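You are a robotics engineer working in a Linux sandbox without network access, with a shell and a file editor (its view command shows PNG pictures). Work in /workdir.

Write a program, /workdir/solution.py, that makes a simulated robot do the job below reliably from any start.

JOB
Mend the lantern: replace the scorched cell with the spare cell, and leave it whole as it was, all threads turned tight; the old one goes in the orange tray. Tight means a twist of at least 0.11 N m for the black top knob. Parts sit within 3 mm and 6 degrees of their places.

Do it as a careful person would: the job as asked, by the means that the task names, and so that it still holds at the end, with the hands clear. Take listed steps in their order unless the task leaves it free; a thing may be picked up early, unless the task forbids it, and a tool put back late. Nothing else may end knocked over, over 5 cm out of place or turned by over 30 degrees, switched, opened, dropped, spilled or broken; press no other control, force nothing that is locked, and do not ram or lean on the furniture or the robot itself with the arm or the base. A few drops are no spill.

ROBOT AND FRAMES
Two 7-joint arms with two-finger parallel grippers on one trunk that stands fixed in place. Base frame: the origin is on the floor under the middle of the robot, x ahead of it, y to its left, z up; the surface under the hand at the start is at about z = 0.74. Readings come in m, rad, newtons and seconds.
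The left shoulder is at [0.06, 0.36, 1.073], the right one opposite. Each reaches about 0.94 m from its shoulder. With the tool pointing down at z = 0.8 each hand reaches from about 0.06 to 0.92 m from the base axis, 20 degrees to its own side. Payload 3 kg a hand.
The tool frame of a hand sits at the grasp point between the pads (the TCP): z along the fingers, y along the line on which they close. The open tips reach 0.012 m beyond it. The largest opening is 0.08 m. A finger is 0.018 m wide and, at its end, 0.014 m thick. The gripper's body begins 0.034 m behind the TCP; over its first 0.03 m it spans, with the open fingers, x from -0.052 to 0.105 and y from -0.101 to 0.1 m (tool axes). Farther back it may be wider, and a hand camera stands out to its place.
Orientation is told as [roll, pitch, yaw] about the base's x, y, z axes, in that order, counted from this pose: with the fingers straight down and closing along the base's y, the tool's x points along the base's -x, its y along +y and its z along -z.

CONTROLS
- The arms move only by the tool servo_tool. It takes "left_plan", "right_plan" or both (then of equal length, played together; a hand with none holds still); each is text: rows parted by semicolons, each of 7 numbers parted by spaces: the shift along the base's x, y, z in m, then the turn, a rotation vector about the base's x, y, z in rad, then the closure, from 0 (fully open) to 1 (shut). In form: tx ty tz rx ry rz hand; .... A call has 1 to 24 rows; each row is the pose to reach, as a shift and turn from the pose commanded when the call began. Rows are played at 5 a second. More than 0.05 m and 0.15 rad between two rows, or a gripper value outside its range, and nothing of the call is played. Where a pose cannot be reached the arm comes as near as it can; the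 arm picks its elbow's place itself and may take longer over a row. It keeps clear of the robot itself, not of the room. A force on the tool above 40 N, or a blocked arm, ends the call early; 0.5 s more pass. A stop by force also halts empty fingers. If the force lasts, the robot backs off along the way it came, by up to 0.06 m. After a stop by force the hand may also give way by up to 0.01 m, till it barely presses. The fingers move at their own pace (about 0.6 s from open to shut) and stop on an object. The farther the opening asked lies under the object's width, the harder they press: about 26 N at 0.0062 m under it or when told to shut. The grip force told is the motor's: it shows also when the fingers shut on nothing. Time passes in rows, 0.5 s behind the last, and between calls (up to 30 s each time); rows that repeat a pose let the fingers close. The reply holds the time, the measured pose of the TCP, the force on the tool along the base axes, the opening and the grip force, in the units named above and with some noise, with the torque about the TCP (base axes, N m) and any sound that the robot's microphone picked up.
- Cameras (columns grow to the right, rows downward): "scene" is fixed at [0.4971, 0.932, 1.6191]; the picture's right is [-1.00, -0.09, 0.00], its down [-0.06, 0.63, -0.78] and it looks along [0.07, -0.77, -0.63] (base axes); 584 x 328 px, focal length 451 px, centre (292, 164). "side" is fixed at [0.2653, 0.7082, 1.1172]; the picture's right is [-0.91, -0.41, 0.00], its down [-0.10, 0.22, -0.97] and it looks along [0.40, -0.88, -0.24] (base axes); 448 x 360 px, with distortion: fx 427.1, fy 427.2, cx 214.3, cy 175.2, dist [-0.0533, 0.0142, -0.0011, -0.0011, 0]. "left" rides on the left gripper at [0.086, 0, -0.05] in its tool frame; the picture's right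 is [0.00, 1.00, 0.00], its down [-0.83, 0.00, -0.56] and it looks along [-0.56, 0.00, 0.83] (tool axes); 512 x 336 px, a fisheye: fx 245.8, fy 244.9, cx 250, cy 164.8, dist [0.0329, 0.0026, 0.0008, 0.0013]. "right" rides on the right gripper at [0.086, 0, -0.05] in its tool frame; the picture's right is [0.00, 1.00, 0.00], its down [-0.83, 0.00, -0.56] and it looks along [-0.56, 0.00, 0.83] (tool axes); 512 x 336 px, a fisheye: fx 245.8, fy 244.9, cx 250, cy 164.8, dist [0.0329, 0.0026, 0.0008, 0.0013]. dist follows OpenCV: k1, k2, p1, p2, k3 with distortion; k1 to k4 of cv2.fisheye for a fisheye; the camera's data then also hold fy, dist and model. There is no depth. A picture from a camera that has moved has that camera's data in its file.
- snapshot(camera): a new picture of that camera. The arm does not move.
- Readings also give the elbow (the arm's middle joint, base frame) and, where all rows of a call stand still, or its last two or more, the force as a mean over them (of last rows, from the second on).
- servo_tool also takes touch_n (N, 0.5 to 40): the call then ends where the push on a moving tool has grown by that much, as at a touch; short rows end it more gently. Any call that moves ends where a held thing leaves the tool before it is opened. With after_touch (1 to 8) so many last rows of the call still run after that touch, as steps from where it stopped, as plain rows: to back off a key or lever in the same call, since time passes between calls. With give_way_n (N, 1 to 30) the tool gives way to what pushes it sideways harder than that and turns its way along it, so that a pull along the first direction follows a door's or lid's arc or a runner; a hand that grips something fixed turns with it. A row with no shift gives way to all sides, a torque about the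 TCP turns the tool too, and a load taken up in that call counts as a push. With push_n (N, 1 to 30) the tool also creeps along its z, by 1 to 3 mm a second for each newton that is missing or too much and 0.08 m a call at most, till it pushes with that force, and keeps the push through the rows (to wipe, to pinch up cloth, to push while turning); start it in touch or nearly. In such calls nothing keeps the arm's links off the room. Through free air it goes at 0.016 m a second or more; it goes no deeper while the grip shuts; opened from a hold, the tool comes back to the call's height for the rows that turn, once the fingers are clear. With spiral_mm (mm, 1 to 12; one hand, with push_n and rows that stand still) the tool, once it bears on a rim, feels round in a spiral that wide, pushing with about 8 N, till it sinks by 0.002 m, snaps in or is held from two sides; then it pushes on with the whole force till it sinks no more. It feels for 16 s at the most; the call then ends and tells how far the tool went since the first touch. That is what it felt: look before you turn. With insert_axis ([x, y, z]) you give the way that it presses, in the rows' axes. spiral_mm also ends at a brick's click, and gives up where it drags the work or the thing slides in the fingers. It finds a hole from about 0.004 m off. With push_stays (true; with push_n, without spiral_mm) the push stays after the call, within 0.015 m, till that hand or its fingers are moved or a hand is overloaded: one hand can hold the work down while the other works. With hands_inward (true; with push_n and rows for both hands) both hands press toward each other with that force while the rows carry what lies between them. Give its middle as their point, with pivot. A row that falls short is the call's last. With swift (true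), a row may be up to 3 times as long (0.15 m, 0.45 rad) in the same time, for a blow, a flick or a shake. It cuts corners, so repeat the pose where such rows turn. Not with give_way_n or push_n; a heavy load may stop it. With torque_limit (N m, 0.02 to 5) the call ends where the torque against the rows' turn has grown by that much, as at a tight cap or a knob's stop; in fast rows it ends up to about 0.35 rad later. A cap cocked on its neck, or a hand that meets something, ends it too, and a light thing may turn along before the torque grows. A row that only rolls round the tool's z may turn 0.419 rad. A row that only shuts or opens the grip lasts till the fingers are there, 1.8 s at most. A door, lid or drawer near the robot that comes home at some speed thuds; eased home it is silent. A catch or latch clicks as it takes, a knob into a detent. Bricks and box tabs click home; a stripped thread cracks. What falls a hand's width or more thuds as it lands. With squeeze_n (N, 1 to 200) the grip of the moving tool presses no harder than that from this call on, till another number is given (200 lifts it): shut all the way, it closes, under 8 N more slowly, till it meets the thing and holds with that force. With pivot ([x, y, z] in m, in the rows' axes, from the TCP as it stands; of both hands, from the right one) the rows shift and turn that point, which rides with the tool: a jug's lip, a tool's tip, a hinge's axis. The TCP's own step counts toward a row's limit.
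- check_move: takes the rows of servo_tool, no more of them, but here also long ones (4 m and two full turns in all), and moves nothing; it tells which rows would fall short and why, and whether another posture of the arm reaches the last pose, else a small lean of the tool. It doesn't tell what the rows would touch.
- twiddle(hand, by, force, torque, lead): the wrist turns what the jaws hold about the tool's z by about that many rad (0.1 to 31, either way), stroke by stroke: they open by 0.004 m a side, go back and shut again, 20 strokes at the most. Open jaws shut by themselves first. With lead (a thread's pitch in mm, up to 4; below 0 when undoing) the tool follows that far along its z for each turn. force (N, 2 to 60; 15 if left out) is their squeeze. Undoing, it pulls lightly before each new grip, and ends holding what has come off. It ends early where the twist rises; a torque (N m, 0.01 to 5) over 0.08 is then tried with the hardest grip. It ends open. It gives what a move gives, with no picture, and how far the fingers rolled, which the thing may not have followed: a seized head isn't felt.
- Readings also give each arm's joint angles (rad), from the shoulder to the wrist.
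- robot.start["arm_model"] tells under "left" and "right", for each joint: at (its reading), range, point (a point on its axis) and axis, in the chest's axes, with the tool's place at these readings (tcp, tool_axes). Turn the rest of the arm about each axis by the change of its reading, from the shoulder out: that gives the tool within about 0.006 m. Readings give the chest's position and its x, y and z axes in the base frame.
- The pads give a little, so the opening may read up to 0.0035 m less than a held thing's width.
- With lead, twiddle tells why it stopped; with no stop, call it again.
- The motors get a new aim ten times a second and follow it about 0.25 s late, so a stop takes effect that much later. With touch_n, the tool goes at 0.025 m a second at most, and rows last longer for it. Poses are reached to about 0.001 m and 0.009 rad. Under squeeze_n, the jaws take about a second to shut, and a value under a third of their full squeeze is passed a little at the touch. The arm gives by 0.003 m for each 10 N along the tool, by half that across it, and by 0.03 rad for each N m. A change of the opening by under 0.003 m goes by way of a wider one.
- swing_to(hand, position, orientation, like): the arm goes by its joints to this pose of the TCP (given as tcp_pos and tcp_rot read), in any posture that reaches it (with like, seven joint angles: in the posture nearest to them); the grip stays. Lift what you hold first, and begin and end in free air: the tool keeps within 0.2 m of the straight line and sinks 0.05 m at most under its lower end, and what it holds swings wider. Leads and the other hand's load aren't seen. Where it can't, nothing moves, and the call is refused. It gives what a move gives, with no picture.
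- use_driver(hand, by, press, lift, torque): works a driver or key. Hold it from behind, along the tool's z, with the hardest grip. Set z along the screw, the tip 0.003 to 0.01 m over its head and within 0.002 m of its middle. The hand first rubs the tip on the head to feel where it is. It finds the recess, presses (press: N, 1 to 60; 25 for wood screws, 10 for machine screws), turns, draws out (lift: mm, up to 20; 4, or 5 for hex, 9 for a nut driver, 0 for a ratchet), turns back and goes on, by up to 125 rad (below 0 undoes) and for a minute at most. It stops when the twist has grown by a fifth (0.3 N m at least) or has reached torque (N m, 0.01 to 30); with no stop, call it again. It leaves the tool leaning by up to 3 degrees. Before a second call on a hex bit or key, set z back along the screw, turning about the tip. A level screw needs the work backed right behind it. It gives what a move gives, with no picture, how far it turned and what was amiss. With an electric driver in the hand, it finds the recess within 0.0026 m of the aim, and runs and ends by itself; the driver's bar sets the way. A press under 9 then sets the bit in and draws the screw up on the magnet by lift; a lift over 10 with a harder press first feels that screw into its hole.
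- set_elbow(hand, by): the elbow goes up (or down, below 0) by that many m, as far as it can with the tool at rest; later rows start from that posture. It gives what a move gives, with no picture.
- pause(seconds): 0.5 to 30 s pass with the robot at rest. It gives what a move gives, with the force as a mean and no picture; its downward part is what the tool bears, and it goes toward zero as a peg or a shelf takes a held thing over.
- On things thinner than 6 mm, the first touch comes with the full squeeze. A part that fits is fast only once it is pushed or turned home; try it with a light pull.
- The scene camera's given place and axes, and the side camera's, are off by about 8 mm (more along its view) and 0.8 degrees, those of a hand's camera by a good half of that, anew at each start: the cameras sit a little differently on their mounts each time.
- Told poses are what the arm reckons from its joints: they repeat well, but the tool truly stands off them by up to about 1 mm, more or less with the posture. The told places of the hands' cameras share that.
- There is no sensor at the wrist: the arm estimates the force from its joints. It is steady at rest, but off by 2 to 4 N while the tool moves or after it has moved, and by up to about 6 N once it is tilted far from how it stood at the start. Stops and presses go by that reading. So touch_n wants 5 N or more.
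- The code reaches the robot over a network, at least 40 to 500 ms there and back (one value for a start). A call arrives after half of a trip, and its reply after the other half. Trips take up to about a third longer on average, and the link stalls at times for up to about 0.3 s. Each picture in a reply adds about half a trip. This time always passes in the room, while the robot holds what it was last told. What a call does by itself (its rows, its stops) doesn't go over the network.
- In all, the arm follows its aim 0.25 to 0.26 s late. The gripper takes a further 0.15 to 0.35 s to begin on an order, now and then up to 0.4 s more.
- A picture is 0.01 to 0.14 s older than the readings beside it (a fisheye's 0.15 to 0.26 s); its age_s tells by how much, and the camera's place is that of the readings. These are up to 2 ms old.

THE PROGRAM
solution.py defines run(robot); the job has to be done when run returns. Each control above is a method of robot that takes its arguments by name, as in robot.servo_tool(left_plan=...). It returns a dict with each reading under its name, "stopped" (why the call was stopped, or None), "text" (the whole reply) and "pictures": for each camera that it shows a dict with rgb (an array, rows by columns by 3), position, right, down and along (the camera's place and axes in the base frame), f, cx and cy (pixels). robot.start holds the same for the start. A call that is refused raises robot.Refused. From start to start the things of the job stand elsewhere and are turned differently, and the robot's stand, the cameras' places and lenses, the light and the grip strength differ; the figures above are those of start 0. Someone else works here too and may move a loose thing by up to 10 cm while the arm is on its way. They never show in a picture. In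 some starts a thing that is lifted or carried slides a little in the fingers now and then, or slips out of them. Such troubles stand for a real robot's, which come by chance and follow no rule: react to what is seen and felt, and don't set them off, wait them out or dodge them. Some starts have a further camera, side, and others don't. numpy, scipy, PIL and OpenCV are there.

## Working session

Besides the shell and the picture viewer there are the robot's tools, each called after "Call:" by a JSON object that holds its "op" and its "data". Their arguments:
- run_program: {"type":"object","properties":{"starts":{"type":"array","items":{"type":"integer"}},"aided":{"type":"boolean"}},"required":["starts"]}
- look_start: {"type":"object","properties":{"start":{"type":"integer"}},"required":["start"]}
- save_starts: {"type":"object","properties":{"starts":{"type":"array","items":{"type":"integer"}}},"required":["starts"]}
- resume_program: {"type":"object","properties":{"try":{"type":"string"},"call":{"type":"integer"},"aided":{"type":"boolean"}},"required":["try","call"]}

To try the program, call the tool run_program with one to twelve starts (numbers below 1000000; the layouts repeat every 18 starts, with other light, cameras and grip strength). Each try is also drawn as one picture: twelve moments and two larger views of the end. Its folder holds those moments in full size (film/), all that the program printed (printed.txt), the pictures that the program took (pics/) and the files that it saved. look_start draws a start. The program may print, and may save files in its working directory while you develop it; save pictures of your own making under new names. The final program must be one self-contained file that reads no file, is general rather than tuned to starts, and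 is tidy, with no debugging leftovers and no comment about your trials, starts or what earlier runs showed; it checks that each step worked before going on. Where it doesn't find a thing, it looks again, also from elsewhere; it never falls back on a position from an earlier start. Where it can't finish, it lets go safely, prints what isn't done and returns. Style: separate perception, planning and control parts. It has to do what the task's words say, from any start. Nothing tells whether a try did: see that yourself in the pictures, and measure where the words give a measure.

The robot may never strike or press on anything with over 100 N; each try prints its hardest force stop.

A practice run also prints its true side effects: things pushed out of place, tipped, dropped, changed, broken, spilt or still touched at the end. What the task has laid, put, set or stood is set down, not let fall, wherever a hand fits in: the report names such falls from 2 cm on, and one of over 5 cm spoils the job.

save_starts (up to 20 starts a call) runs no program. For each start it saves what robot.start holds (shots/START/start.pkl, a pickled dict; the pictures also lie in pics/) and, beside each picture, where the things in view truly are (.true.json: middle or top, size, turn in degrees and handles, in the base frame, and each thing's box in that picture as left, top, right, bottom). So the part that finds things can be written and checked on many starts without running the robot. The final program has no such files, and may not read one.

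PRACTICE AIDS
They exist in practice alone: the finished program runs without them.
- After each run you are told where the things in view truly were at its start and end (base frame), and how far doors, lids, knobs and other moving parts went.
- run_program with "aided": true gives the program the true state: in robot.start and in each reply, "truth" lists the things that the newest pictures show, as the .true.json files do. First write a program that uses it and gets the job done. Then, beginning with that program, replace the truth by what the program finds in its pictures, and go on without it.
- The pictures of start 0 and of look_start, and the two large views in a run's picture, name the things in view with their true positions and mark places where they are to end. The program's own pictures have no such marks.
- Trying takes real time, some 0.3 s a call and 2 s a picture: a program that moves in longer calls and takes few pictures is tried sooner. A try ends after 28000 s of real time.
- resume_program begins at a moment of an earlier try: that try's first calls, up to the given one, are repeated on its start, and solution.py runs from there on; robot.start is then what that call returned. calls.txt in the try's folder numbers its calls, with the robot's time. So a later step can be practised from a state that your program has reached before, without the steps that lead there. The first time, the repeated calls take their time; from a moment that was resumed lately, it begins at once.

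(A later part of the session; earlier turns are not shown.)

```bash
cd /workdir && cat src/c_perception.py
```

```text
# ======================================================================================
# Perception
# ======================================================================================

TABLE_RGB = np.array([120.0, 112.0, 92.0])
# Shades of each colour: mean and spread of (red against green, blue against both, brightness), in logarithms.
PALETTE = [
    (GREEN, (-0.45, -0.11, 3.75), (0.11, 0.055, 0.38)),
    (GREEN, (-0.75, -0.13, 3.95), (0.12, 0.05, 0.3)),
    (WHITE, (0.0, -0.05, 4.85), (0.027, 0.05, 0.3)),
    (WHITE, (0.09, -0.8, 4.4), (0.04, 0.3, 0.3)),
    (GREY, (0.0, -0.03, 4.2), (0.03, 0.05, 0.2)),
    (DARK, (-0.02, 0.0, 3.45), (0.06, 0.08, 0.35)),
    (DARK, (0.11, -0.23, 3.45), (0.04, 0.08, 0.2)),
    (PURPLE, (0.29, 0.38, 4.05), (0.06, 0.11, 0.3)),
    (RED, (0.98, -0.58, 3.95), (0.16, 0.11, 0.33)),
    (BROWN, (0.25, -0.11, 3.75), (0.05, 0.045, 0.25)),
    (ORANGE, (0.68, -0.86, 4.1), (0.1, 0.15, 0.38)),
    (BARE, (0.064, -0.22, 4.65), (0.016, 0.022, 0.27)),
    (OTHER, (0.235, -0.53, 4.1), (0.035, 0.07, 0.3)),
]
SURE = 0.5  # the likeness from which a thing counts as seen
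WORK_AREA = np.array([[0.3, -0.8], [1.05, 0.6]])


def colour_features(rgb):
    logs = np.log(rgb + 6)
    return np.stack([logs[..., 0] - logs[..., 1], logs[..., 2] - logs[..., :2].mean(axis=-1), logs.mean(axis=-1)], -1)


def sample(image, pixels):
    """Values of an image at a 2-D array of pixel places."""
    pixels = pixels.astype(np.float32)
    return cv2.remap(image, pixels[..., 0], pixels[..., 1], cv2.INTER_LINEAR, borderMode=cv2.BORDER_REPLICATE)


class View:
    """A picture of a hand's fisheye camera, with the pose that the hand had."""

    def __init__(self, picture, hand, mount):
        self.hand = hand
        self.told = frame(picture['position'], np.column_stack([picture[key] for key in ('right', 'down', 'along')]))
        self.focal = np.array([picture['f'], picture['fy']])
        self.centre = np.array([picture['cx'], picture['cy']]) - 0.5
        self.distortion = np.array(picture['dist'])
        self.remount(mount)
        self.rgb = self.balanced(picture['rgb'].astype(np.float32))
        self.size = np.array(self.rgb.shape[1::-1])
        self.colours = self.classified(cv2.GaussianBlur(self.rgb, (0, 0), 0.7))

    def remount(self, mount):
        """Takes the camera's offset from its told pose: three shifts and three turns."""
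        self.pose = self.told @ nudge(mount)

    @staticmethod
    def balanced(rgb):
        """The picture with its colour cast and exposure taken from the table top."""
        pixels = rgb[::4, ::4].reshape(-1, 3)
        features = colour_features(pixels)
        table = colour_features(TABLE_RGB)
        for window in (0.12, 0.06):
            chosen = (np.abs(features - table) < (window, window, 0.6)).all(axis=1)
            if chosen.mean() < 0.03:
                return rgb
            table = np.median(features[chosen], axis=0)
        gain = TABLE_RGB / np.median(pixels[chosen], axis=0)
        return (rgb * gain / math.sqrt(gain.mean())).astype(np.float32)

    @staticmethod
    def classified(rgb):
        """For each colour of the palette, how likely each pixel is to have it."""
        features = colour_features(rgb)
        likelihood = np.zeros((HIDDEN, *rgb.shape[:2]), np.float32)
        likelihood[OTHER] = 0.5
        for colour, mean, spread in PALETTE:
            distance = (((features - np.float32(mean)) / np.float32(spread)) ** 2).sum(axis=-1)
            likelihood[colour] += (1 + distance / 6) ** -4.5 / np.prod(spread)
        likelihood /= likelihood.sum(axis=0)
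        likelihood[[WHITE, DARK]] += likelihood[GREY]  # white in the shade, or black with a sheen
        return likelihood

    def bend(self, angle):
        return angle * (1 + sum(k * angle ** (2 * i + 2) for i, k in enumerate(self.distortion)))

    def project(self, points):
        seen = carry(inverse(self.pose), points)
        angle = np.arctan2(np.linalg.norm(seen[..., :2], axis=-1, keepdims=True), seen[..., 2:])
        return self.centre + self.focal * self.bend(angle) * unit(seen[..., :2])

    def rays(self, pixels):
        bent = (pixels - self.centre) / self.focal
        angles = np.linspace(0, 1.8, 200)
        angle = np.interp(np.linalg.norm(bent, axis=-1, keepdims=True), self.bend(angles), angles)
        return np.concatenate([np.sin(angle) * unit(bent), np.cos(angle)], axis=-1) @ self.pose[:3, :3].T

    def ground(self, pixels, height):
        """Where the rays of these pixels come down to a height."""
        rays, eye = self.rays(pixels), self.pose[:3, 3]
        return eye + rays * (height - eye[2]) / np.minimum(rays[..., 2:], -0.05)

    def contains(self, pixels, margin=4):
        """Which pixel places lie in the picture and clear of its black corners."""
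        return (((pixels >= margin) & (pixels < self.size - margin)).all(axis=-1)
                & (np.linalg.norm(pixels - self.size / 2, axis=-1) < 0.53 * self.size[0]))

    def cast(self, things, pixels):
        """The solid and the colour that each pixel shows by the models; OTHER where there is none."""
        rays = self.rays(pixels)
        nearest = np.full(len(pixels), np.inf)
        solids, colours = np.full(len(pixels), None), np.full(len(pixels), OTHER)
        for thing in [thing for thing in things if thing.known] + [self.hand]:
            back = inverse(thing.pose)
            eye, turned_rays = carry(back, self.pose[:3, 3]), rays @ back[:3, :3].T
            for solid in thing.solids:
                distance = solid.hit(eye, turned_rays)
                nearer = distance < nearest
                nearest[nearer], solids[nearer], colours[nearer] = distance[nearer], solid, solid.colour
        colours[~self.contains(pixels)] = HIDDEN
        return solids, colours


class Edges:
    """The edges of a thing and of what rides on it: where the models put them, and where a view has them."""

    def __init__(self, view, things, thing, window):
        self.view = view
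        points, tangents, owners = self.outline(things, thing)
        pixels = view.project(points)
        along = unit(view.project(points + 1e-4 * tangents) - pixels)
        normals = along[:, ::-1] * (1, -1)
        offsets = np.array([-2.0, -0.3, 0.3, 2.0])
        solids, colours = (values.reshape(4, -1) for values in
                           view.cast(things, (pixels + offsets[:, None, None] * normals).reshape(-1, 2)))
        before, after = solids[1] == owners, solids[2] == owners
        visible = ((before != after) & (colours[0] == colours[1]) & (colours[1] != colours[2])
                   & (colours[2] == colours[3]) & (colours != HIDDEN).all(axis=0))
        normals[after] *= -1
        inner, outer = np.where(after, colours[2], colours[1]), np.where(after, colours[1], colours[2])
        self.expected = int(visible.sum())
        self.points, self.pixels, self.normals = np.zeros((0, 3)), np.zeros((0, 2)), np.zeros((0, 2))
        self.owners = owners[:0]
        if self.expected:
            pixels, normals = pixels[visible], normals[visible]
            shift, found = self.search(pixels, normals, inner[visible], outer[visible], window)
            self.points = carry(inverse(thing.pose), points[visible][found])
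            self.pixels, self.normals = (pixels + shift[:, None] * normals)[found], normals[found]
            self.owners = owners[visible][found]

    def outline(self, things, thing):
        eye = self.view.pose[:3, 3]
        spacing = np.linalg.norm(thing.position + 0.03 * thing.axis - eye) / 120
        points, tangents, owners = [], [], []
        for member in (other for other in things if other.rides_on(thing)):
            pose = member.pose
            for solid in member.solids:
                for curve, direction in solid.outline(carry(inverse(pose), eye), spacing):
                    points.append(carry(pose, curve))
                    tangents.append(direction @ pose[:3, :3].T)
                    owners += [solid] * len(curve)
        return np.vstack(points), np.vstack(tangents), np.array(owners)

    def search(self, pixels, normals, inner, outer, window):
        """How far along each normal the inner colour gives way to the outer one, and whether it does."""
        steps = np.arange(-window - 4, window + 4.1, 0.5)
        places = pixels[:, None] + steps[:, None] * normals[:, None]
        signal = np.zeros(places.shape[:2])
        for colour in set(inner) | set(outer) - {OTHER}:
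            signal += sample(self.view.colours[colour], places) * ((inner == colour) * 1.0 - (outer == colour))[:, None]
        signal[outer == OTHER] *= 2
        drop = ndimage.correlate1d(signal, np.r_[[0.2] * 5, 0, [-0.2] * 5], axis=1)[:, 8:-8]
        best = np.argmax(drop - 0.25 * np.abs(steps[8:-8]) / window, axis=1)
        rows = np.arange(len(best))
        profile = sample(self.view.rgb, places) ** 2.2 / 100 ** 1.2
        contrast = profile[rows, best + 3] - profile[rows, best + 13]
        slope = np.maximum(-np.gradient(np.einsum('nsc,nc->ns', profile, unit(contrast)), axis=1), 0) ** 2
        shift = steps[best + 8]
        for _ in range(3):
            weight = slope * np.exp(-((steps - shift[:, None]) / 1.6) ** 2) + 1e-9
            shift = (weight * steps).sum(axis=1) / weight.sum(axis=1)
        return shift, (drop[rows, best] > 0.6) & (np.linalg.norm(contrast, axis=1) > 3)

    def errors(self, pose):
        """Pixels from each edge that was found to the models' edge, with the thing at that pose."""
        return ((self.view.project(carry(pose, self.points)) - self.pixels) * self.normals).sum(axis=1)


def fit(view, things, thing, spread, axes=None, windows=(10, 5, 3, 2)):
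    """Moves a thing until its edges lie on those in the view, and returns them.

    The spread tells how far it may be off: three shifts and three turns, along the given axes.
    """
    anchor = frame(thing.position, axes)
    rest, twist = inverse(anchor) @ thing.pose, np.zeros(6)
    for window in windows:
        edges = Edges(view, things, thing, window)
        if len(edges.points) < 8:
            break
        twist = solve(lambda guess: edges.errors(anchor @ nudge(guess) @ rest), spread, 0.3 + window / 12, twist)
        thing.put(anchor @ nudge(twist) @ rest, thing.parent)
    return edges


def turn_to_handle(view, things, foot):
    """Turns the lantern to where the view shows its handle, or to where the handle may be hidden."""
    turns = np.linspace(-math.pi, math.pi, 181)
    poses = [foot.pose @ frame(axes=turned(turn)) for turn in turns]
    pixels = view.project(np.array([carry(pose, Foot.HANDLE) for pose in poses]))
    solids, colours = view.cast(things, pixels.reshape(-1, 2))
    handle = [solid for solid in foot.solids if isinstance(solid, Box)]
    shown = (colours == OTHER) | ((colours != HIDDEN) & [solid in handle for solid in solids])
    evidence = (sample(view.colours[GREEN], pixels) - 0.5) * shown.reshape(pixels.shape[:2])
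    foot.put(poses[np.argmax(evidence.mean(axis=1) - 0.05 * np.sqrt(np.abs(turns)))])


def fit_resting(view, things, thing, spread=None):
    if isinstance(thing, Foot):
        turn_to_handle(view, things, thing)
    return fit(view, things, thing, spread or table_spread(thing))


def calibrate(views, things, thing):
    """The true mount of a camera, from its views of one thing on the table; the thing is placed too."""
    position, spread, matches = thing.position, table_spread(thing), []
    for view in views:
        view.remount(np.zeros(6))
        thing.put(frame(position, turned(thing.yaw)))
        slide(view, things, thing, 24)
        matches.append(fit_resting(view, things, thing, (0.01, 0.01, 0.01, 0.02, 0.02, 0.1)))
    start = frame(position, turned(thing.yaw))

    def place(guess):
        for each in views:
            each.remount(guess[:6])
        thing.put(frame(guess[6:9]) @ start @ nudge(np.r_[0, 0, 0, guess[9:]]))

    def errors(guess):
        place(guess)
        return np.concatenate([edges.errors(thing.pose) for edges in matches])

    unknowns = np.zeros(12)
    for _ in range(3):
        unknowns = solve(errors, (0.005,) * 3 + (0.006,) * 3 + spread, 0.6, unknowns)
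        place(unknowns)
        matches = [Edges(view, things, thing, 3) for view in views]
    return unknowns[:6]


def template(view, things, thing):
    """Pixels on a thing and in a band round it, with the colours that they should have."""
    members = [other for other in things if other.rides_on(thing)]
    corners = view.project(np.vstack([carry(member.pose, member.skin) for member in members]))
    low, high = np.maximum(corners.min(axis=0), -40), np.minimum(corners.max(axis=0), view.size + 40)
    step = max(1.0, math.sqrt(np.prod(np.maximum(high - low, 1)) / 900))
    grid = np.stack(np.meshgrid(*(np.arange(a - 4 * step, max(a, b) + 4 * step, step) for a, b in zip(low, high))), -1)
    solids, colours = view.cast(things, grid.reshape(-1, 2))
    own = {solid for member in members for solid in member.solids}
    inside = np.array([solid in own for solid in solids]).reshape(grid.shape[:2])
    colours = colours.reshape(inside.shape)
    band = ndimage.binary_dilation(inside, iterations=3) & (colours == OTHER)
    inside &= colours != HIDDEN
    return grid[inside], colours[inside], grid[band]


def agreement(view, inside, colours, band, shifts):
    """For each shift of a template, the share of right colours on it less that of those colours round it."""
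    def mean(image, pixels):
        return sample(image, shifts[:, None] + pixels).mean(axis=1) if len(pixels) else 0

    present = np.unique(colours)
    shares = np.array([(colours == colour).mean() for colour in present]) ** 0.5
    score = sum(share * mean(view.colours[colour], inside[colours == colour]) for colour, share in zip(present, shares))
    telling = present[present != WHITE]  # blurred borders look white
    return score / shares.sum() - 0.5 * mean(view.colours[telling].sum(axis=0), band)


def slide(view, things, thing, reach):
    """Slides a thing over the table to where its colours match best, by up to so many pixels."""
    inside, colours, band = template(view, things, thing)
    if len(inside) < 12:
        return 0.0
    steps = np.linspace(-reach, reach, 17)
    shifts = np.stack(np.meshgrid(steps, steps), -1).reshape(-1, 2)
    scores = agreement(view, inside, colours, band, shifts)
    middle = thing.middle
    moved = view.ground(view.project(middle) + shifts[np.argmax(scores)], middle[2]) - middle
    thing.put(frame(moved) @ thing.pose, thing.parent)
    return scores.max()


def likeness(view, things, thing):
    """From 0 to 1: how well colours and edges of the view bear the thing out, where it is thought to be."""
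    inside, colours, band = template(view, things, thing)
    edges = Edges(view, things, thing, 2)
    if len(inside) < 12 or edges.expected < 15:
        return 0.0
    sharp = np.count_nonzero(np.abs(edges.errors(thing.pose)) < 1.3) / edges.expected
    return math.sqrt(max(0.0, agreement(view, inside, colours, band, np.zeros((1, 2)))[0]) * sharp)


def table_spread(thing):
    """How a thing can move on the table; a round one that stands has no heading."""
    has_heading = not (isinstance(thing, Part) and (thing.upright or thing.upside_down))
    return 0.01, 0.01, 0.0004, 0, 0, 0.1 * has_heading


def resting(thing, pose):
    """The pose, raised or lowered till the thing lies on the table."""
    lowest = 0 if pose[2, 2] > 0.99 else (thing.skin @ pose[2, :3]).min()
    return frame(UP * (TABLE - lowest - pose[2, 3])) @ pose


def come_to_rest(part):
    """The pose on the table that a part takes when it is let go."""
    stands = part.axis[2] > math.cos(part.righting_tilt)
    axes = turned(part.yaw) if stands else turned(bearing(part.axis), part.fallen_tilt)
    return resting(part, frame(part.position if stands else part.middle - axes[:, 2] * part.height / 2, axes))


def follow(view, things, thing):
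    """Measures a thing on the table near its last place; if it is not there, nothing changes."""
    before = thing.pose
    for reach in (0, 24):
        thing.put(resting(thing, before))
        if reach:
            slide(view, things, thing, reach)
        fit_resting(view, things, thing)
        if likeness(view, things, thing) > SURE:
            return True
    thing.put(before)
    return False


def visibility(view, things, thing):
    """The share of a thing that is neither hidden nor out of the picture."""
    members = [other for other in things if other.rides_on(thing)]
    pixels = view.project(np.vstack([carry(member.pose, member.skin[::7]) for member in members]))
    own = {solid for member in members for solid in member.solids}
    solids, colours = view.cast(things, pixels)
    return np.mean([solid in own or colour == OTHER for solid, colour in zip(solids, colours)] & view.contains(pixels))


def blobs(view, things, thing, allowed):
    """Pixel places of the largest patches of a thing's colours that other things do not explain."""
    others = [other for other in things if not other.rides_on(thing)]
    grid = np.stack(np.meshgrid(*(np.arange(0.0, size, 2) for size in view.size)), -1)
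    colours = list({solid.colour for solid in thing.solids} - {WHITE})
    explained = view.cast(others, grid.reshape(-1, 2))[1].reshape(grid.shape[:2])
    chosen = ((sample(view.colours[colours].sum(axis=0), grid) > 0.5) & allowed(view.ground(grid, TABLE + 0.02))
              & ~ndimage.binary_dilation(np.isin(explained, colours + [HIDDEN])))
    patches, count = ndimage.label(ndimage.binary_opening(chosen, np.ones((2, 2))))
    ground = (sample(view.colours[BARE], grid) > 0.5) | (explained == ORANGE)
    ranked = []
    for patch in (patches == index + 1 for index in range(count)):
        around = ndimage.binary_dilation(patch, iterations=4) & ~patch
        if patch.sum() >= 6 and ground[around].mean() > 0.15:
            ranked.append((-patch.sum(), *grid[patch].mean(axis=0)))
    return [np.array(pixel) for _, *pixel in sorted(ranked)[:5]]


def find(view, things, thing, allowed):
    """Searches a view for a thing that rests on the table; if it is not there, nothing changes.

    The last argument tells for an array of points whether the thing may be there.
    """
    before = thing.parent, thing.local
    thing.put(frame())
    best = SURE, None
    for pixel in blobs(view, things, thing, allowed):
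        guesses = []
        for rest in thing.rests:
            axes = turned(*rest)
            middle = view.ground(pixel, TABLE + 0.015)
            thing.put(resting(thing, frame(middle - axes[:, 2] * thing.height / 2, axes)))
            slide(view, things, thing, 10 / np.linalg.norm(middle - view.pose[:3, 3]))
            odds = 1 if thing.upright else 0.85
            guesses.append((odds * slide(view, things, thing, 6), odds, thing.pose))
        for rough, odds, pose in sorted(guesses, key=lambda guess: -guess[0])[:3]:
            if rough > 0.25:
                thing.put(pose)
                fit_resting(view, things, thing)
                if allowed(thing.middle):
                    best = max(best, (odds * likeness(view, things, thing), thing.pose), key=lambda found: found[0])
    thing.attach(*(before if best[1] is None else (None, best[1])))
    return best[1] is not None


def fit_held(view, things, part):
    """Measures how a part sits between the fingers; if it cannot be made out, nothing changes."""
    before, across = part.pose, view.hand.pose[:3, 1]
    axes = np.column_stack([np.cross(across, part.axis), across, part.axis])
    spread = 0.0015, 0.0005, 0.005, 0.002, 0.25 * part.height, 0
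    for sag in (0, 0.005, 0.01, 0.015):
        part.put(frame(-sag * UP) @ before, part.parent)
        fit(view, things, part, spread, Rotation.from_matrix(axes).as_matrix(), windows=(12, 6, 3, 2))
        if likeness(view, things, part) > SURE:
            return True
    part.put(before, part.parent)
    return False


class TwistGauge:
    """Judges how tight the knob is, from the twist and from how far the lantern turned along at each notch.

    The twist reading is noisy and has an offset, which the first, freely running notches reveal. A lantern
    that is pressed on the table turns along only at about twice the twist that is asked for.
    """

    def __init__(self):
        self.twists, self.drags = [], [0.0] * 4

    def add(self, twist, drag):
        self.twists.append(twist)
        self.drags.append(drag)

    def twist(self, notches):
        return np.mean(self.twists[-notches:]) - np.mean(self.twists[:6])

    @property
    def tight(self):
        turns_along = min(self.drags[-2:]) > NOTCH / 3
        keeps_turning = sum(self.drags[-4:]) > 3 * NOTCH
        fingers_slip = self.twist(9) > 1.7 * TIGHT
        return turns_along and (self.twist(3) > TIGHT or keeps_turning) or fingers_slip


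def largest_patch(mask, least_width):
    patches = ndimage.label(ndimage.binary_opening(mask, np.ones((least_width, least_width))))[0]
    return patches == 1 + np.argmax(np.bincount(patches.ravel(), minlength=2)[1:])


class TableMap:
    """Where the table is bare, and how high the things may be that stand on the rest of it."""
    STEP = 0.01
    CLUTTER_HEIGHT = 0.03
    LEAFLET_SLOPE = 1.7

    def __init__(self, views, things):
        xs, ys = (np.arange(low, high, self.STEP) for low, high in WORK_AREA.T)
        places = np.stack(np.meshgrid(xs, ys, [TABLE], indexing='ij'), -1)[:, :, 0]
        seen, bare, white = np.zeros((3, len(xs), len(ys)), bool)
        for view in views:
            pixels = view.project(places)
            shown = view.cast(things, pixels.reshape(-1, 2))[1].reshape(seen.shape) == OTHER
            seen |= shown
            bare |= shown & (sample(view.colours[BARE], pixels) > 0.5)
            white |= shown & (sample(view.colours[WHITE], pixels) > 0.5)
        for thing in things:
            if thing.known:
                bare |= thing.distance(places) < 0.015
        corners = cv2.convexHull(np.argwhere(largest_patch(bare, 4))[:, ::-1].astype(np.int32))
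        self.table = ndimage.binary_erosion(cv2.fillConvexPoly(np.zeros(seen.shape, np.uint8), corners, 1), iterations=3)
        paper = largest_patch(ndimage.binary_closing(white, np.ones((3, 3))) & ~bare & self.table, 3)
        leaflet = np.maximum.accumulate(paper, axis=0) & ~bare
        clutter = ndimage.binary_opening(seen & ~bare & self.table, np.ones((2, 2)))
        heights = np.maximum(self.CLUTTER_HEIGHT * clutter, self.LEAFLET_SLOPE * self.STEP * leaflet.cumsum(axis=0) * leaflet)
        self.points = (places + np.minimum(heights, 0.3)[..., None] * UP)[heights > 0]
        self.table &= ~leaflet
        self.room = self.STEP * ndimage.distance_transform_edt(np.pad(self.table & seen & (heights == 0), 1))[1:-1, 1:-1]

    def read(self, layer, points):
        cells = np.round((points[..., :2] - WORK_AREA[0]) / self.STEP).astype(int)
        inside = ((cells >= 0) & (cells < layer.shape)).all(axis=-1)
        cells = cells * inside[..., None]
        return layer[cells[..., 0], cells[..., 1]] * inside

    def covers(self, points):
        return self.read(self.table, points)

    def room_at(self, points):
        """The distance to the table's edge, or to the nearest thing that has no model."""
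        return self.read(self.room, points)


class Scene:
    """What is known of the things on the table."""

    def __init__(self):
        self.foot = Foot()
        self.tray = Thing('tray', tray_solids(), [(yaw, 0) for yaw in np.arange(8) * math.pi / 8])
        self.knob = Part('knob', knob_solids(), 0.124 * UP, ROD_TOP - 0.124, 0.017)
        self.hood = Part('hood', hood_solids(), FLOOR * UP, ROD_TOP - FLOOR, 0.095)
        self.deck = Part('lamp deck', deck_solids(), 0.079 * UP, ROD_TOP - 0.079, 0.024, fallen_tilt=2.06)
        self.old = Part('scorched cell', scorched_cell_solids(), None, SLEEVE_TOP - FLOOR, 0.051, CELL_LEAN)
        self.spare = Part('spare cell', good_cell_solids(), None, SLEEVE_TOP - FLOOR, 0.051, CELL_LEAN)
        self.parts = [self.knob, self.hood, self.deck, self.old, self.spare]
        self.cells = self.cells_in(SLOTS, unknown_cell_solids)
        self.map = None
        for part in (self.knob, self.hood, self.deck):
            self.seat(part)

    @property
    def things(self):
        return [self.foot, self.tray] + self.parts + self.cells

    @property
    def loose(self):
        """The things whose place on the table is known."""
        return [thing for thing in self.things if thing.known and thing.parent is None]

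    def cells_in(self, slots, solids):
        cells = [Thing('cell', solids()) for _ in slots]
        for cell, slot in zip(cells, slots):
            cell.attach(self.foot, frame(slot))
        return cells

    def seat(self, part, rise=0.0):
        part.attach(self.foot, frame(part.seat + rise * UP))

    def seated(self, part):
        return part.parent is self.foot

    def in_tray(self, part):
        return (np.abs(carry(inverse(self.tray.pose), part.middle)[:2]) < TRAY_SIZE[:2] / 2).all()

    def possible(self, points):
        """At which of these points a thing may be found."""
        if self.map:
            return self.map.covers(points)
        return ((points[..., :2] > WORK_AREA[0]) & (points[..., :2] < WORK_AREA[1])).all(axis=-1)

    def refresh(self, view):
        """Measures the loose things that the view shows well, also where they have been moved."""
        for thing in self.loose:
            was = thing.middle
            if np.linalg.norm(was - view.pose[:3, 3]) < 0.4 and visibility(view, self.things, thing) > 0.6:
                if not follow(view, self.things, thing):
                    find(view, self.things, thing,
                         lambda points: self.possible(points) & (np.linalg.norm(points - was, axis=-1) < 0.15))

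    def confirm(self, view, thing):
        """Measures a thing, and tells whether it is about where it was thought to be."""
        if thing.parent is None:
            return thing.known and follow(view, self.things, thing)
        return follow(view, self.things, thing.parent) and likeness(view, self.things, thing) > SURE

    def spot(self, view, thing):
        """Looks for a thing where it was, in its seat, and all over the table."""
        if self.confirm(view, thing):
            return True
        if thing in self.parts and thing.seat is not None and self.foot.known:
            before = thing.parent, thing.local
            for rise in (0, THREAD_LEAD * THREAD_ANGLE)[:1 + (thing is self.knob)]:
                self.seat(thing, rise)
                if self.confirm(view, thing):
                    return True
            thing.attach(*before)
        return find(view, self.things, thing, self.possible)

    def hangs(self, view, lift):
        """Tells whether the view shows the lantern lifted by that much, rather than on the table."""
        standing, scores = self.foot.pose, []
        for height in (lift, 0):
            self.foot.put(frame(height * UP) @ standing)
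            fit(view, self.things, self.foot, (0.001, 0.001, 0, 0, 0, 0.1), windows=(4, 2))
            scores.append(likeness(view, self.things, self.foot))
        self.foot.put(standing)
        return scores[0] > scores[1]

    def identify(self, view):
        """Tells whether the view shows two good cells and a scorched one, and notes which is which."""
        cells = self.cells_in(SLOTS, good_cell_solids)
        things = [self.foot] + cells
        scores = []
        for cell in cells:
            inside, colours, _ = template(view, things, cell)
            if len(inside) < 12:
                return False
            scores.append(agreement(view, inside, colours, inside[:0], np.zeros((1, 2)))[0])
        worst, second, _ = np.argsort(scores)
        if scores[worst] > 0.2 or scores[second] < 0.4:
            return False
        self.old.seat = self.spare.seat = SLOTS[worst]
        self.seat(self.old)
        self.cells = cells[:worst] + cells[worst + 1:]
        return True
```

```bash
cd /workdir && cat src/d_planning.py; cat dev/hooks.py
```

```text
# ======================================================================================
# Planning
# ======================================================================================

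SHOULDERS = {'right': np.array([0.06, -0.36, 1.073]), 'left': np.array([0.06, 0.36, 1.073])}
HOMES = {'right': Stance(np.array([0.42, -0.44, 1.1]), 0.0), 'left': Stance(np.array([0.42, 0.44, 1.1]), 0.0)}
REACH = 0.712  # of the wrist joint, from the shoulder
ROLL_RANGE = 2.7  # either way from the middle of the last joint's range
LEANS = math.radians(-50), math.radians(40)  # beyond these the gripper's body meets the table
CRUISE = TABLE + 0.165  # above all the things
CARRY = TABLE + 0.04  # a part is carried this low, where nothing is in its way
MARGIN = 0.015
GAP = 0.008  # under a held part, before it is lowered by feel
STROKE = 3.9
TIGHTENING_STROKE = 1.35


def other_side(side):
    return 'left' if side == 'right' else 'right'


def azimuth(side, point):
    return bearing(point - SHOULDERS[side])


def middle_yaw(side, point):
    """The yaw at which a hand over the point has its last joint in the middle of its range."""
    return azimuth(side, point) + (math.pi / 4 if side == 'right' else -math.pi / 4)


def unwound(side, stance):
    middle = middle_yaw(side, stance.position)
    return stance._replace(yaw=middle + wrap(stance.yaw - middle))


def wrist(side, stance):
    along = stance.pose[:3, 2]
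    behind = stance.position - 0.207 * along
    inward = SHOULDERS[side] - behind
    return behind + 0.088 * unit(inward - along * (inward @ along))


def slack(side, stance):
    """How much farther the arm could reach."""
    return REACH - np.linalg.norm(wrist(side, stance) - SHOULDERS[side])


def within_reach(side, stance):
    while slack(side, stance) < 0.01:
        stance = stance.shifted(-0.005 * heading(azimuth(side, stance.position)))
    return stance


def looking_at(side, point, turn, lean, distance):
    """A stance whose camera faces the point; the turn counts from the arm's own direction."""
    stance = Stance(point, azimuth(side, point) + turn, lean)
    return unwound(side, within_reach(side, stance.shifted(-stance.pose[:3, :3] @ (CAMERA + distance * GAZE))))


def upright_lean(part):
    """The lean at which the hand that holds a part has it upright."""
    return math.atan2(-part.local[0, 2], -part.local[2, 2])


def nearest(stances, stance):
    return min(stances, key=lambda other: np.linalg.norm(other.pose - stance.pose))


class Hull:
    """The room that a hand takes up, with its forearm and with what it holds."""

    def __init__(self, side, width, load=None):
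        self.side = side
        self.pieces = [(np.eye(4), gripper_solids(width) + wrist_solids())]
        if load:
            self.pieces.append((load.local, load.solids))
        self.skin = np.vstack([carry(local, solid.skin(0.01 if isinstance(solid, Cylinder) else 1))
                               for local, solids in self.pieces for solid in solids])

    def gaps(self, stance, points):
        """The distance of each point from it."""
        joint = wrist(self.side, stance)
        forearm = SHOULDERS[self.side] - joint
        share = np.clip((points - joint) @ forearm / (forearm @ forearm), 0, 1)
        gaps = [np.linalg.norm(points - joint - share[..., None] * forearm, axis=-1) - 0.07]
        for local, solids in self.pieces:
            inside = carry(inverse(stance.pose @ local), points)
            gaps += [solid.distance(inside) for solid in solids]
        return np.min(gaps, axis=0)

    def clearance(self, stance, points):
        close = np.linalg.norm(points - stance.position, axis=1) < 0.35
        return self.gaps(stance, points[close]).min(initial=1.0)

    def lowered_to(self, stance, floor):
        """The stance at the height where the hull's lowest point is on a floor."""
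        return stance.shifted((floor - carry(stance.pose, self.skin)[:, 2].min()) * UP)


class Planner:
    """Chooses stances and routes from what is known of the scene; its lists have the best stance first."""

    def __init__(self, scene):
        self.scene = scene

    def obstacles(self, ignored=()):
        roots = [thing for thing in self.scene.loose if thing not in ignored]
        points = [carry(thing.pose, thing.skin) for thing in self.scene.things if any(map(thing.rides_on, roots))]
        return np.vstack(points + [self.scene.map.points if self.scene.map else np.zeros((0, 3))])

    def ranked(self, hull, options, ignored=()):
        """Of (stance, drawback) pairs, the stances that are in reach and touch nothing."""
        points, scored = self.obstacles(ignored), []
        for stance, drawback in options:
            stance, spare_reach = unwound(hull.side, stance), slack(hull.side, stance)
            if spare_reach > 0 and abs(stance.yaw - middle_yaw(hull.side, stance.position)) < ROLL_RANGE:
                clearance = hull.clearance(stance, points)
                cramped = max(0, spare_reach - 0.33)
                if clearance > 0.002:
                    scored.append((drawback + cramped - min(clearance, 0.03), stance))
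        return [stance for _, stance in sorted(scored, key=lambda option: option[0])]

    def route(self, hull, start, goal, floor):
        """Stances from over the start to over the goal that keep above a floor and clear of all things."""
        points = self.obstacles()
        if floor < CRUISE:
            start = start.at_height(goal.position[2])
        path = [start] + [within_reach(hull.side, step) for step in start.steps_to(goal, 0.03)[:-1]] + [goal]
        heights = []
        for stance in path:
            height = max(stance.position[2], hull.lowered_to(stance, floor).position[2])
            while hull.clearance(stance.at_height(height), points) < MARGIN and height < 1.1:
                height += 0.005
            heights.append(height)
        return [stance.at_height(height) for stance, height in zip(path, ndimage.maximum_filter1d(heights, 3))]

    # ---- where to look from

    @staticmethod
    def surveys(side):
        outward = np.sign(SHOULDERS[side][1])
        return [Stance(np.array([0.56, outward * y, 1.1]), 0.0, -0.25) for y in (0.35, 0.0)]

    def lookouts(self, side, point):
        """Stances that show the table round a point from several sides, and then all of it."""
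        point = np.array([*point[:2], TABLE + 0.03])
        return [looking_at(side, point, turn, lean, 0.27)
                for turn, lean in ((0, -0.15), (1.3, 0), (-1.3, 0), (math.pi, -0.3))] + self.surveys(side)

    def calibration_views(self, side):
        top = self.scene.foot.position + ROD_TOP * UP
        slanted = [looking_at(side, top - 0.06 * UP, turn, lean, 0.2)
                   for turn, lean in ((-1.4, 0), (-0.2, -0.35), (0.9, 0.2), (1.8, -0.1))]
        return slanted + [within_reach(side, Stance(top, middle_yaw(side, top) + turn)) for turn in (2, 0, -2)]

    # ---- which arm

    def lantern_side(self):
        highest = Stance(self.scene.foot.position + (ROD_TOP + MARGIN + self.scene.hood.grip_height) * UP, 0)
        return 'right' if slack('right', highest) > 0 else 'left'

    def tray_side(self):
        return 'right' if slack('right', self.tray_stance('right')) > 0.005 else 'left'

    def tray_stance(self, side):
        """About how a hand stands when it lays a cell in the tray."""
        outward = azimuth(side, self.scene.tray.position)
        return Stance(self.scene.tray.position + 0.03 * UP - 0.018 * heading(outward), outward + math.pi, -CELL_LEAN)

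    # ---- taking

    def opening(self, part):
        between_cells = part.lean and self.scene.seated(part)
        return min(0.08, part.grip_width + (0.014 if between_cells else 0.024))

    @staticmethod
    def standing_grasp(part, base, yaw):
        return Stance(base + part.grip_height * UP - (0.003 if part.lean else 0) * heading(yaw), yaw, part.lean)

    def slot_yaw(self, slot):
        """A hand comes at a cell's slot from outside, facing the rod."""
        return self.scene.foot.yaw + bearing(slot) + math.pi

    def grasps(self, side, part, ignored=()):
        hull = Hull(side, self.opening(part))
        turns = np.radians(np.arange(-180, 180, 15))
        natural = azimuth(side, part.position)
        if part.lean and self.scene.seated(part):
            options = [(self.standing_grasp(part, part.position, self.slot_yaw(part.seat)), 0)]
        elif part.upright:  # without its own lean it has to be set down and taken again
            options = [(self.standing_grasp(part, part.position, natural + turn)._replace(lean=lean),
                        0.005 * abs(turn) + 0.028 * (lean != part.lean)) for turn in turns for lean in {part.lean, 0}]
        elif part.upside_down:
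            options = [(Stance(part.grip_point, natural + turn, CELL_LEAN), 0.005 * abs(turn)) for turn in turns]
        else:  # the more the hand leans over its top end, the nearer to upright it can turn it
            options = [(Stance(part.grip_point, bearing(part.axis) + flip, lean), 0.02 * lean * math.cos(flip))
                       for flip in (0, math.pi) for lean in np.radians((-50, -25, 0, 20, 35))]
        own = carry(part.pose, part.skin)
        options = [(stance.at_height(max(stance.position[2], hull.lowered_to(stance, TABLE + 0.002).position[2])), drawback)
                   for stance, drawback in options]
        return self.ranked(hull, [option for option in options if hull.clearance(option[0], own) > 0.001],
                           (part.parent or part, *ignored))

    def taker(self, part, side, ignored=()):
        """The arm that can take a part, that one if possible; None if neither can."""
        return next((each for each in (side, other_side(side)) if self.grasps(each, part, ignored)), None)

    def blocker(self, part):
        """A part that has to be moved before this one can be taken, or None."""
        return next((other for other in self.scene.loose if isinstance(other, Part) and other is not part
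                     and self.taker(part, 'right', [other]) and self.taker(other, 'right')), None)

    # ---- setting down

    @staticmethod
    def setting(hull, part, spot, yaw, lean):
        """The stance that brings a held part down on a surface, with its middle over a spot."""
        stance = Stance(spot, yaw, lean)
        middle = carry(stance.pose @ part.local, part.height / 2 * UP)
        return hull.lowered_to(stance.shifted(spot - middle), spot[2])

    def reserved(self):
        """The hulls and stances for which later steps need room."""
        scene, foot = self.scene, self.scene.foot
        side = self.lantern_side()
        needs = [(side, Stance(foot.position + 0.1 * UP, azimuth(side, foot.position)))]
        for part in (thing for thing in scene.loose if isinstance(thing, Part)):
            needs += [(side, grasp) for grasp in self.grasps(side, part)[:1]]
        if scene.old.parent is not scene.tray:
            needs.append((self.tray_side(), self.tray_stance(self.tray_side())))
        if not scene.seated(scene.spare):
            for slot in SLOTS if scene.spare.seat is None else [scene.spare.seat]:
                grasp = self.standing_grasp(scene.spare, carry(foot.pose, slot), self.slot_yaw(slot))
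                needs += [(each, grasp) for each in {side, self.tray_side()} if slack(each, grasp) > 0]
        return [(Hull(each, 0.07), stance) for each, stance in needs]

    def parkings(self, side, part, taker):
        """Stances that set a held part down out of the way, where the taker can reach it."""
        lean = np.clip(upright_lean(part), *LEANS)
        stands = abs(upright_lean(part) - lean) < part.righting_tilt
        turn = math.pi * (lean < -0.3)
        if not stands:  # it is laid with its top toward the taker, who can then stand it up
            way = np.sign(upright_lean(part))
            lean, turn = np.clip(upright_lean(part) - way * part.fallen_tilt, *LEANS), math.pi * (way > 0)
        radius = max(np.abs(part.skin[:, 0]).max(), 0 if stands else part.height / 2)
        spots = np.stack(np.meshgrid(np.arange(0.48, 0.8, 0.02), np.arange(-0.56, 0.3, 0.02), [TABLE]), -1).reshape(-1, 3)
        spots = spots[self.scene.map.room_at(spots) > radius + 0.03]
        column = Cylinder(HIDDEN, radius, 0, part.height).skin(0.025)
        gaps = np.min([hull.gaps(stance, spots[:, None] + column).min(axis=1) for hull, stance in self.reserved()], axis=0)
        hull, takers_hull = Hull(side, 2 * radius + 0.024, part), Hull(taker, 2 * radius + 0.024)
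        points, options = self.obstacles(), []
        for spot, gap in zip(spots, gaps):
            outward = azimuth(taker, spot)
            grasp = self.standing_grasp(part, spot, outward)
            if 0.05 < slack(taker, grasp) < 0.33:
                gap = min(gap, takers_hull.clearance(grasp, points))
                detour = abs(np.linalg.norm(spot - self.scene.foot.position) - 0.17)
                options.append((self.setting(hull, part, spot, outward + turn, lean), 0.05 * detour + max(0, 0.03 - gap)))
        return self.ranked(hull, options)

    def layings(self, side, cell):
        """Stances that lay a held cell in the tray."""
        tray, hull, options = self.scene.tray, Hull(side, 0.03, cell), []
        outward = azimuth(side, tray.position)
        for lean, turn, inward in itertools.product(np.radians(np.arange(-40, 36, 5)),
                                                    np.radians(np.arange(0, 360, 20)), (0, 0.012)):
            steepness = abs(abs(upright_lean(cell) - lean) - math.pi / 2)
            if steepness < 0.55:
                spot = tray.position + TRAY_FLOOR * UP - inward * heading(outward)
                options.append((self.setting(hull, cell, spot, outward + turn, lean), 0.02 * steepness + 0.2 * inward))
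        return self.ranked(hull, options)

    def seatings(self, side, part):
        """Stances that hold a part in its seat, if possible turned the way it was."""
        foot, lean = self.scene.foot, upright_lean(part)
        if part.lean:
            yaws = [self.slot_yaw(part.seat)]
        elif part is self.scene.knob:
            yaws = [middle_yaw(side, foot.position) + 0.5]
        else:
            own_yaw = bearing((Stance(foot.position, 0, lean).pose @ part.local)[:3, 0])
            yaws = [foot.yaw - own_yaw, azimuth(side, foot.position)]
        options = []
        for rank, yaw in enumerate(yaws):
            stance = Stance(carry(foot.pose, part.seat), yaw, lean)
            options.append((stance.shifted(-stance.pose[:3, :3] @ part.local[:3, 3]), 0.02 * rank))
        return self.ranked(Hull(side, 0.03), options, [foot])

    @staticmethod
    def way_out(part, stance):
        """Stances by which a part leaves its seat; a cell is drawn away from the rod once it is out of its sleeve."""
        free = stance.shifted((part.entry + GAP) * UP)
        return [free, free.shifted(-0.04 * heading(stance.yaw))] if part.lean else [free]

    def entrances(self, side, part):
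        return [self.way_out(part, seating)[-1] for seating in self.seatings(side, part)]

    # ---- turning the knob

    def stroke_start(self, side, way):
        return middle_yaw(side, self.scene.foot.position) - way * STROKE / 2

    def tightening_start(self, side):
        """A yaw from which the camera has the lantern's handle in view for a whole stroke."""
        foot = self.scene.foot
        starts = middle_yaw(side, foot.position) + np.array([-1.0, 0.7, 2.4])
        return min(starts, key=lambda start: abs(wrap(start - TIGHTENING_STROKE / 2 - foot.yaw)))
# ---------------- development hooks ----------------
import pickle as _pk, time as _tm, traceback as _tb, builtins as _bi
_LOG=open('log.txt','w'); _D=dict(t=0,n=0,calls=0,depth=0,truth={},seen={},m=None)
_NAME=dict(knob='black top knob',hood='lantern hood',deck='white lamp deck',old='scorched cell',spare='spare cell',tray='orange tray',foot='green lantern foot')
def log(*a): _LOG.write('t%.0f c%d %s%s\n'%(_D['t'],_D['calls'],' '*_D['depth'],' '.join(map(str,a)))); _LOG.flush()
def print(*a): log('PRINT',*a); _bi.print('t%.0f'%_D['t'],*a)
def _fmt(a):
    if isinstance(a,Stance): return 'S(%.4f %.4f %.4f y%.0f l%.0f)'%(*a.position,math.degrees(a.yaw),math.degrees(a.lean))
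    if isinstance(a,Thing): return a.name
    if isinstance(a,(float,np.floating)): return '%.4f'%a
    if isinstance(a,list): return '[%d: %s]'%(len(a),_fmt(a[0]) if a else '')
    if isinstance(a,partial): return a.func.__name__
    if isinstance(a,View): return 'view'
    return str(a)[:60]
class _Robot:
    def __init__(s,r): s.r=r; s.start=r.start; s.Refused=r.Refused; s.learn(r.start)
    def learn(s,o):
        _D['t']=o.get('t',_D['t'])
        if 'truth' in o and o.get('pictures'):
            t=o['truth']; t=t['things'] if isinstance(t,dict) else t
            _D['seen']={a['name']:a for a in t}; _D['truth'].update(_D['seen'])
    def __getattr__(s,n):
        def call(**k):
            _D['calls']+=1
            if _D['calls']>2500: raise RuntimeError('too many calls')
            o=getattr(s.r,n)(**k); s.learn(o)
            if n=='snapshot': _D['pic']=o['pictures'][k['camera']]
            if n=='servo_tool':
                side='right' if 'right_plan' in k else 'left'; _D['F']=o[side+'_wrist_force']
                snd=[l for l in o['text'].split('\n') if any(w in l for w in('sound','heard','thud','click','crack','out of reach'))]
                if o['stopped'] or snd: log('  !',(o['stopped'] or '')[:70],[x[:120] for x in snd],o[side+'_tcp_pos'],o[side+'_wrist_force'])
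            if n=='check_move' and 'fall short' in o['text']: log('  check_move',o['text'][:160].replace('\n',' '))
            return o
        return call
def _errors():
    S=_D['m'].scene; out=[]
    for k,name in _NAME.items():
        a=_D['seen'].get(name); t=getattr(S,k)
        if a is None or not t.known or t.parent is S.foot: continue
        c=np.array(a['centre'],float)
        if k=='foot':
            y=math.radians(a['yaw']); e=(t.position-c-.026*heading(y))[:2]; out.append('foot%s y%.0f/%.0f'%((e*1e3).round(1),math.degrees(wrap(t.yaw-y)),a['yaw']))
        elif k=='tray': out.append('tray%s'%((t.position-c)[:2]*1e3).round(0))
        else: out.append('%s%s%s%s'%(k,'*' if t.parent is not None and t.parent.name=='hand' else '',((t.middle-c)*1e3).round(1),' tilt%.0f/%s'%(math.degrees(math.acos(min(1,t.axis[2]))),a.get('tilt')) if a.get('tilt',0)>2 or t.axis[2]<.999 else ''))
    return ' '.join(out).replace('[ ','[').replace('  ',' ')
def _rel():
    k,f=_D['seen'].get(_NAME['knob']),_D['seen'].get(_NAME['foot'])
    return k and f and '%.0f'%((k['yaw']-f['yaw'])%360)
def _wrap(cls,name,enter=True,after=None):
    f=getattr(cls,name)
    def g(self,*a,**k):
        if enter: log(name,*map(_fmt,a))
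        _D['depth']+=enter; t0=_tm.process_time()
        try: r=f(self,*a,**k)
        finally: _D['depth']-=enter
        if after: log(name,*map(_fmt,a),'->',_fmt(r),after(self),'cpu%.1f'%(_tm.process_time()-t0))
        return r
    setattr(cls,name,g)
for _n in('survey','take_off','identify','dispose','put_in','screw_on','straighten','inspect','search','park','pick','insert','unscrew','tighten','clear_way','retire','calibrate'): _wrap(Mender,_n)
_wrap(Mender,'check',False,lambda m:_errors())
_wrap(Mender,'watch_lantern',False,lambda m:'undone%.2f Tz%.2f F%s '%(m.undone,m.arm.twist,_D.get('F'))+'rel%s '%_rel()+_errors())
_wrap(Mender,'search',False,lambda m:_errors())
_wrap(Mender,'survey',False,lambda m:'mount%s '%(m.arm.mount*1e3).round(1)+_errors())
_wrap(Mender,'comes_off',False,lambda m:'')
_wrap(Mender,'approach',False,lambda m:_fmt(m.arm.stance))
_wrap(Arm,'lower',False,lambda a:_fmt(a.stance))
_wrap(Arm,'grip',False,lambda a:'w%.4f'%a.width)
_look=Arm.look
def _look2(self):
    v=_look(self); _D['n']+=1; S=_D['m'].scene
    state={k:(None if not getattr(S,k).known else getattr(S,k).pose,getattr(S,k).parent and getattr(S,k).parent.name) for k in _NAME}
    _pk.dump((_D['pic'],dict(side=self.side,pos=self.hand.position,axes=self.hand.pose[:3,:3],width=self.width,mount=self.mount,state=state,seat=S.old.seat,all=dict(_D['truth']),seen=list(_D['seen']))),open('p%03d_v.pkl'%_D['n'],'wb'))
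    log('  look p%03d'%_D['n'],self.side,_fmt(self.stance))
    return v
Arm.look=_look2
_fh=fit_held
def fit_held(view,things,part):
    b=part.local[:3,3].copy(); ok=_fh(view,things,part); log('  fit_held',ok,((part.local[:3,3]-b)*1e3).round(1),'lean%.1f'%math.degrees(upright_lean(part))); return ok
_init=Mender.__init__
def _init2(self,robot): _D['m']=self; _init(self,robot)
Mender.__init__=_init2
_run=run
def run(robot):
    try: _run(_Robot(robot))
    except Exception: log(_tb.format_exc()); _bi.print(_tb.format_exc()[-700:])
    if _D['m'].scene.map: _pk.dump(vars(_D['m'].scene.map),open('map.pkl','wb'))
```

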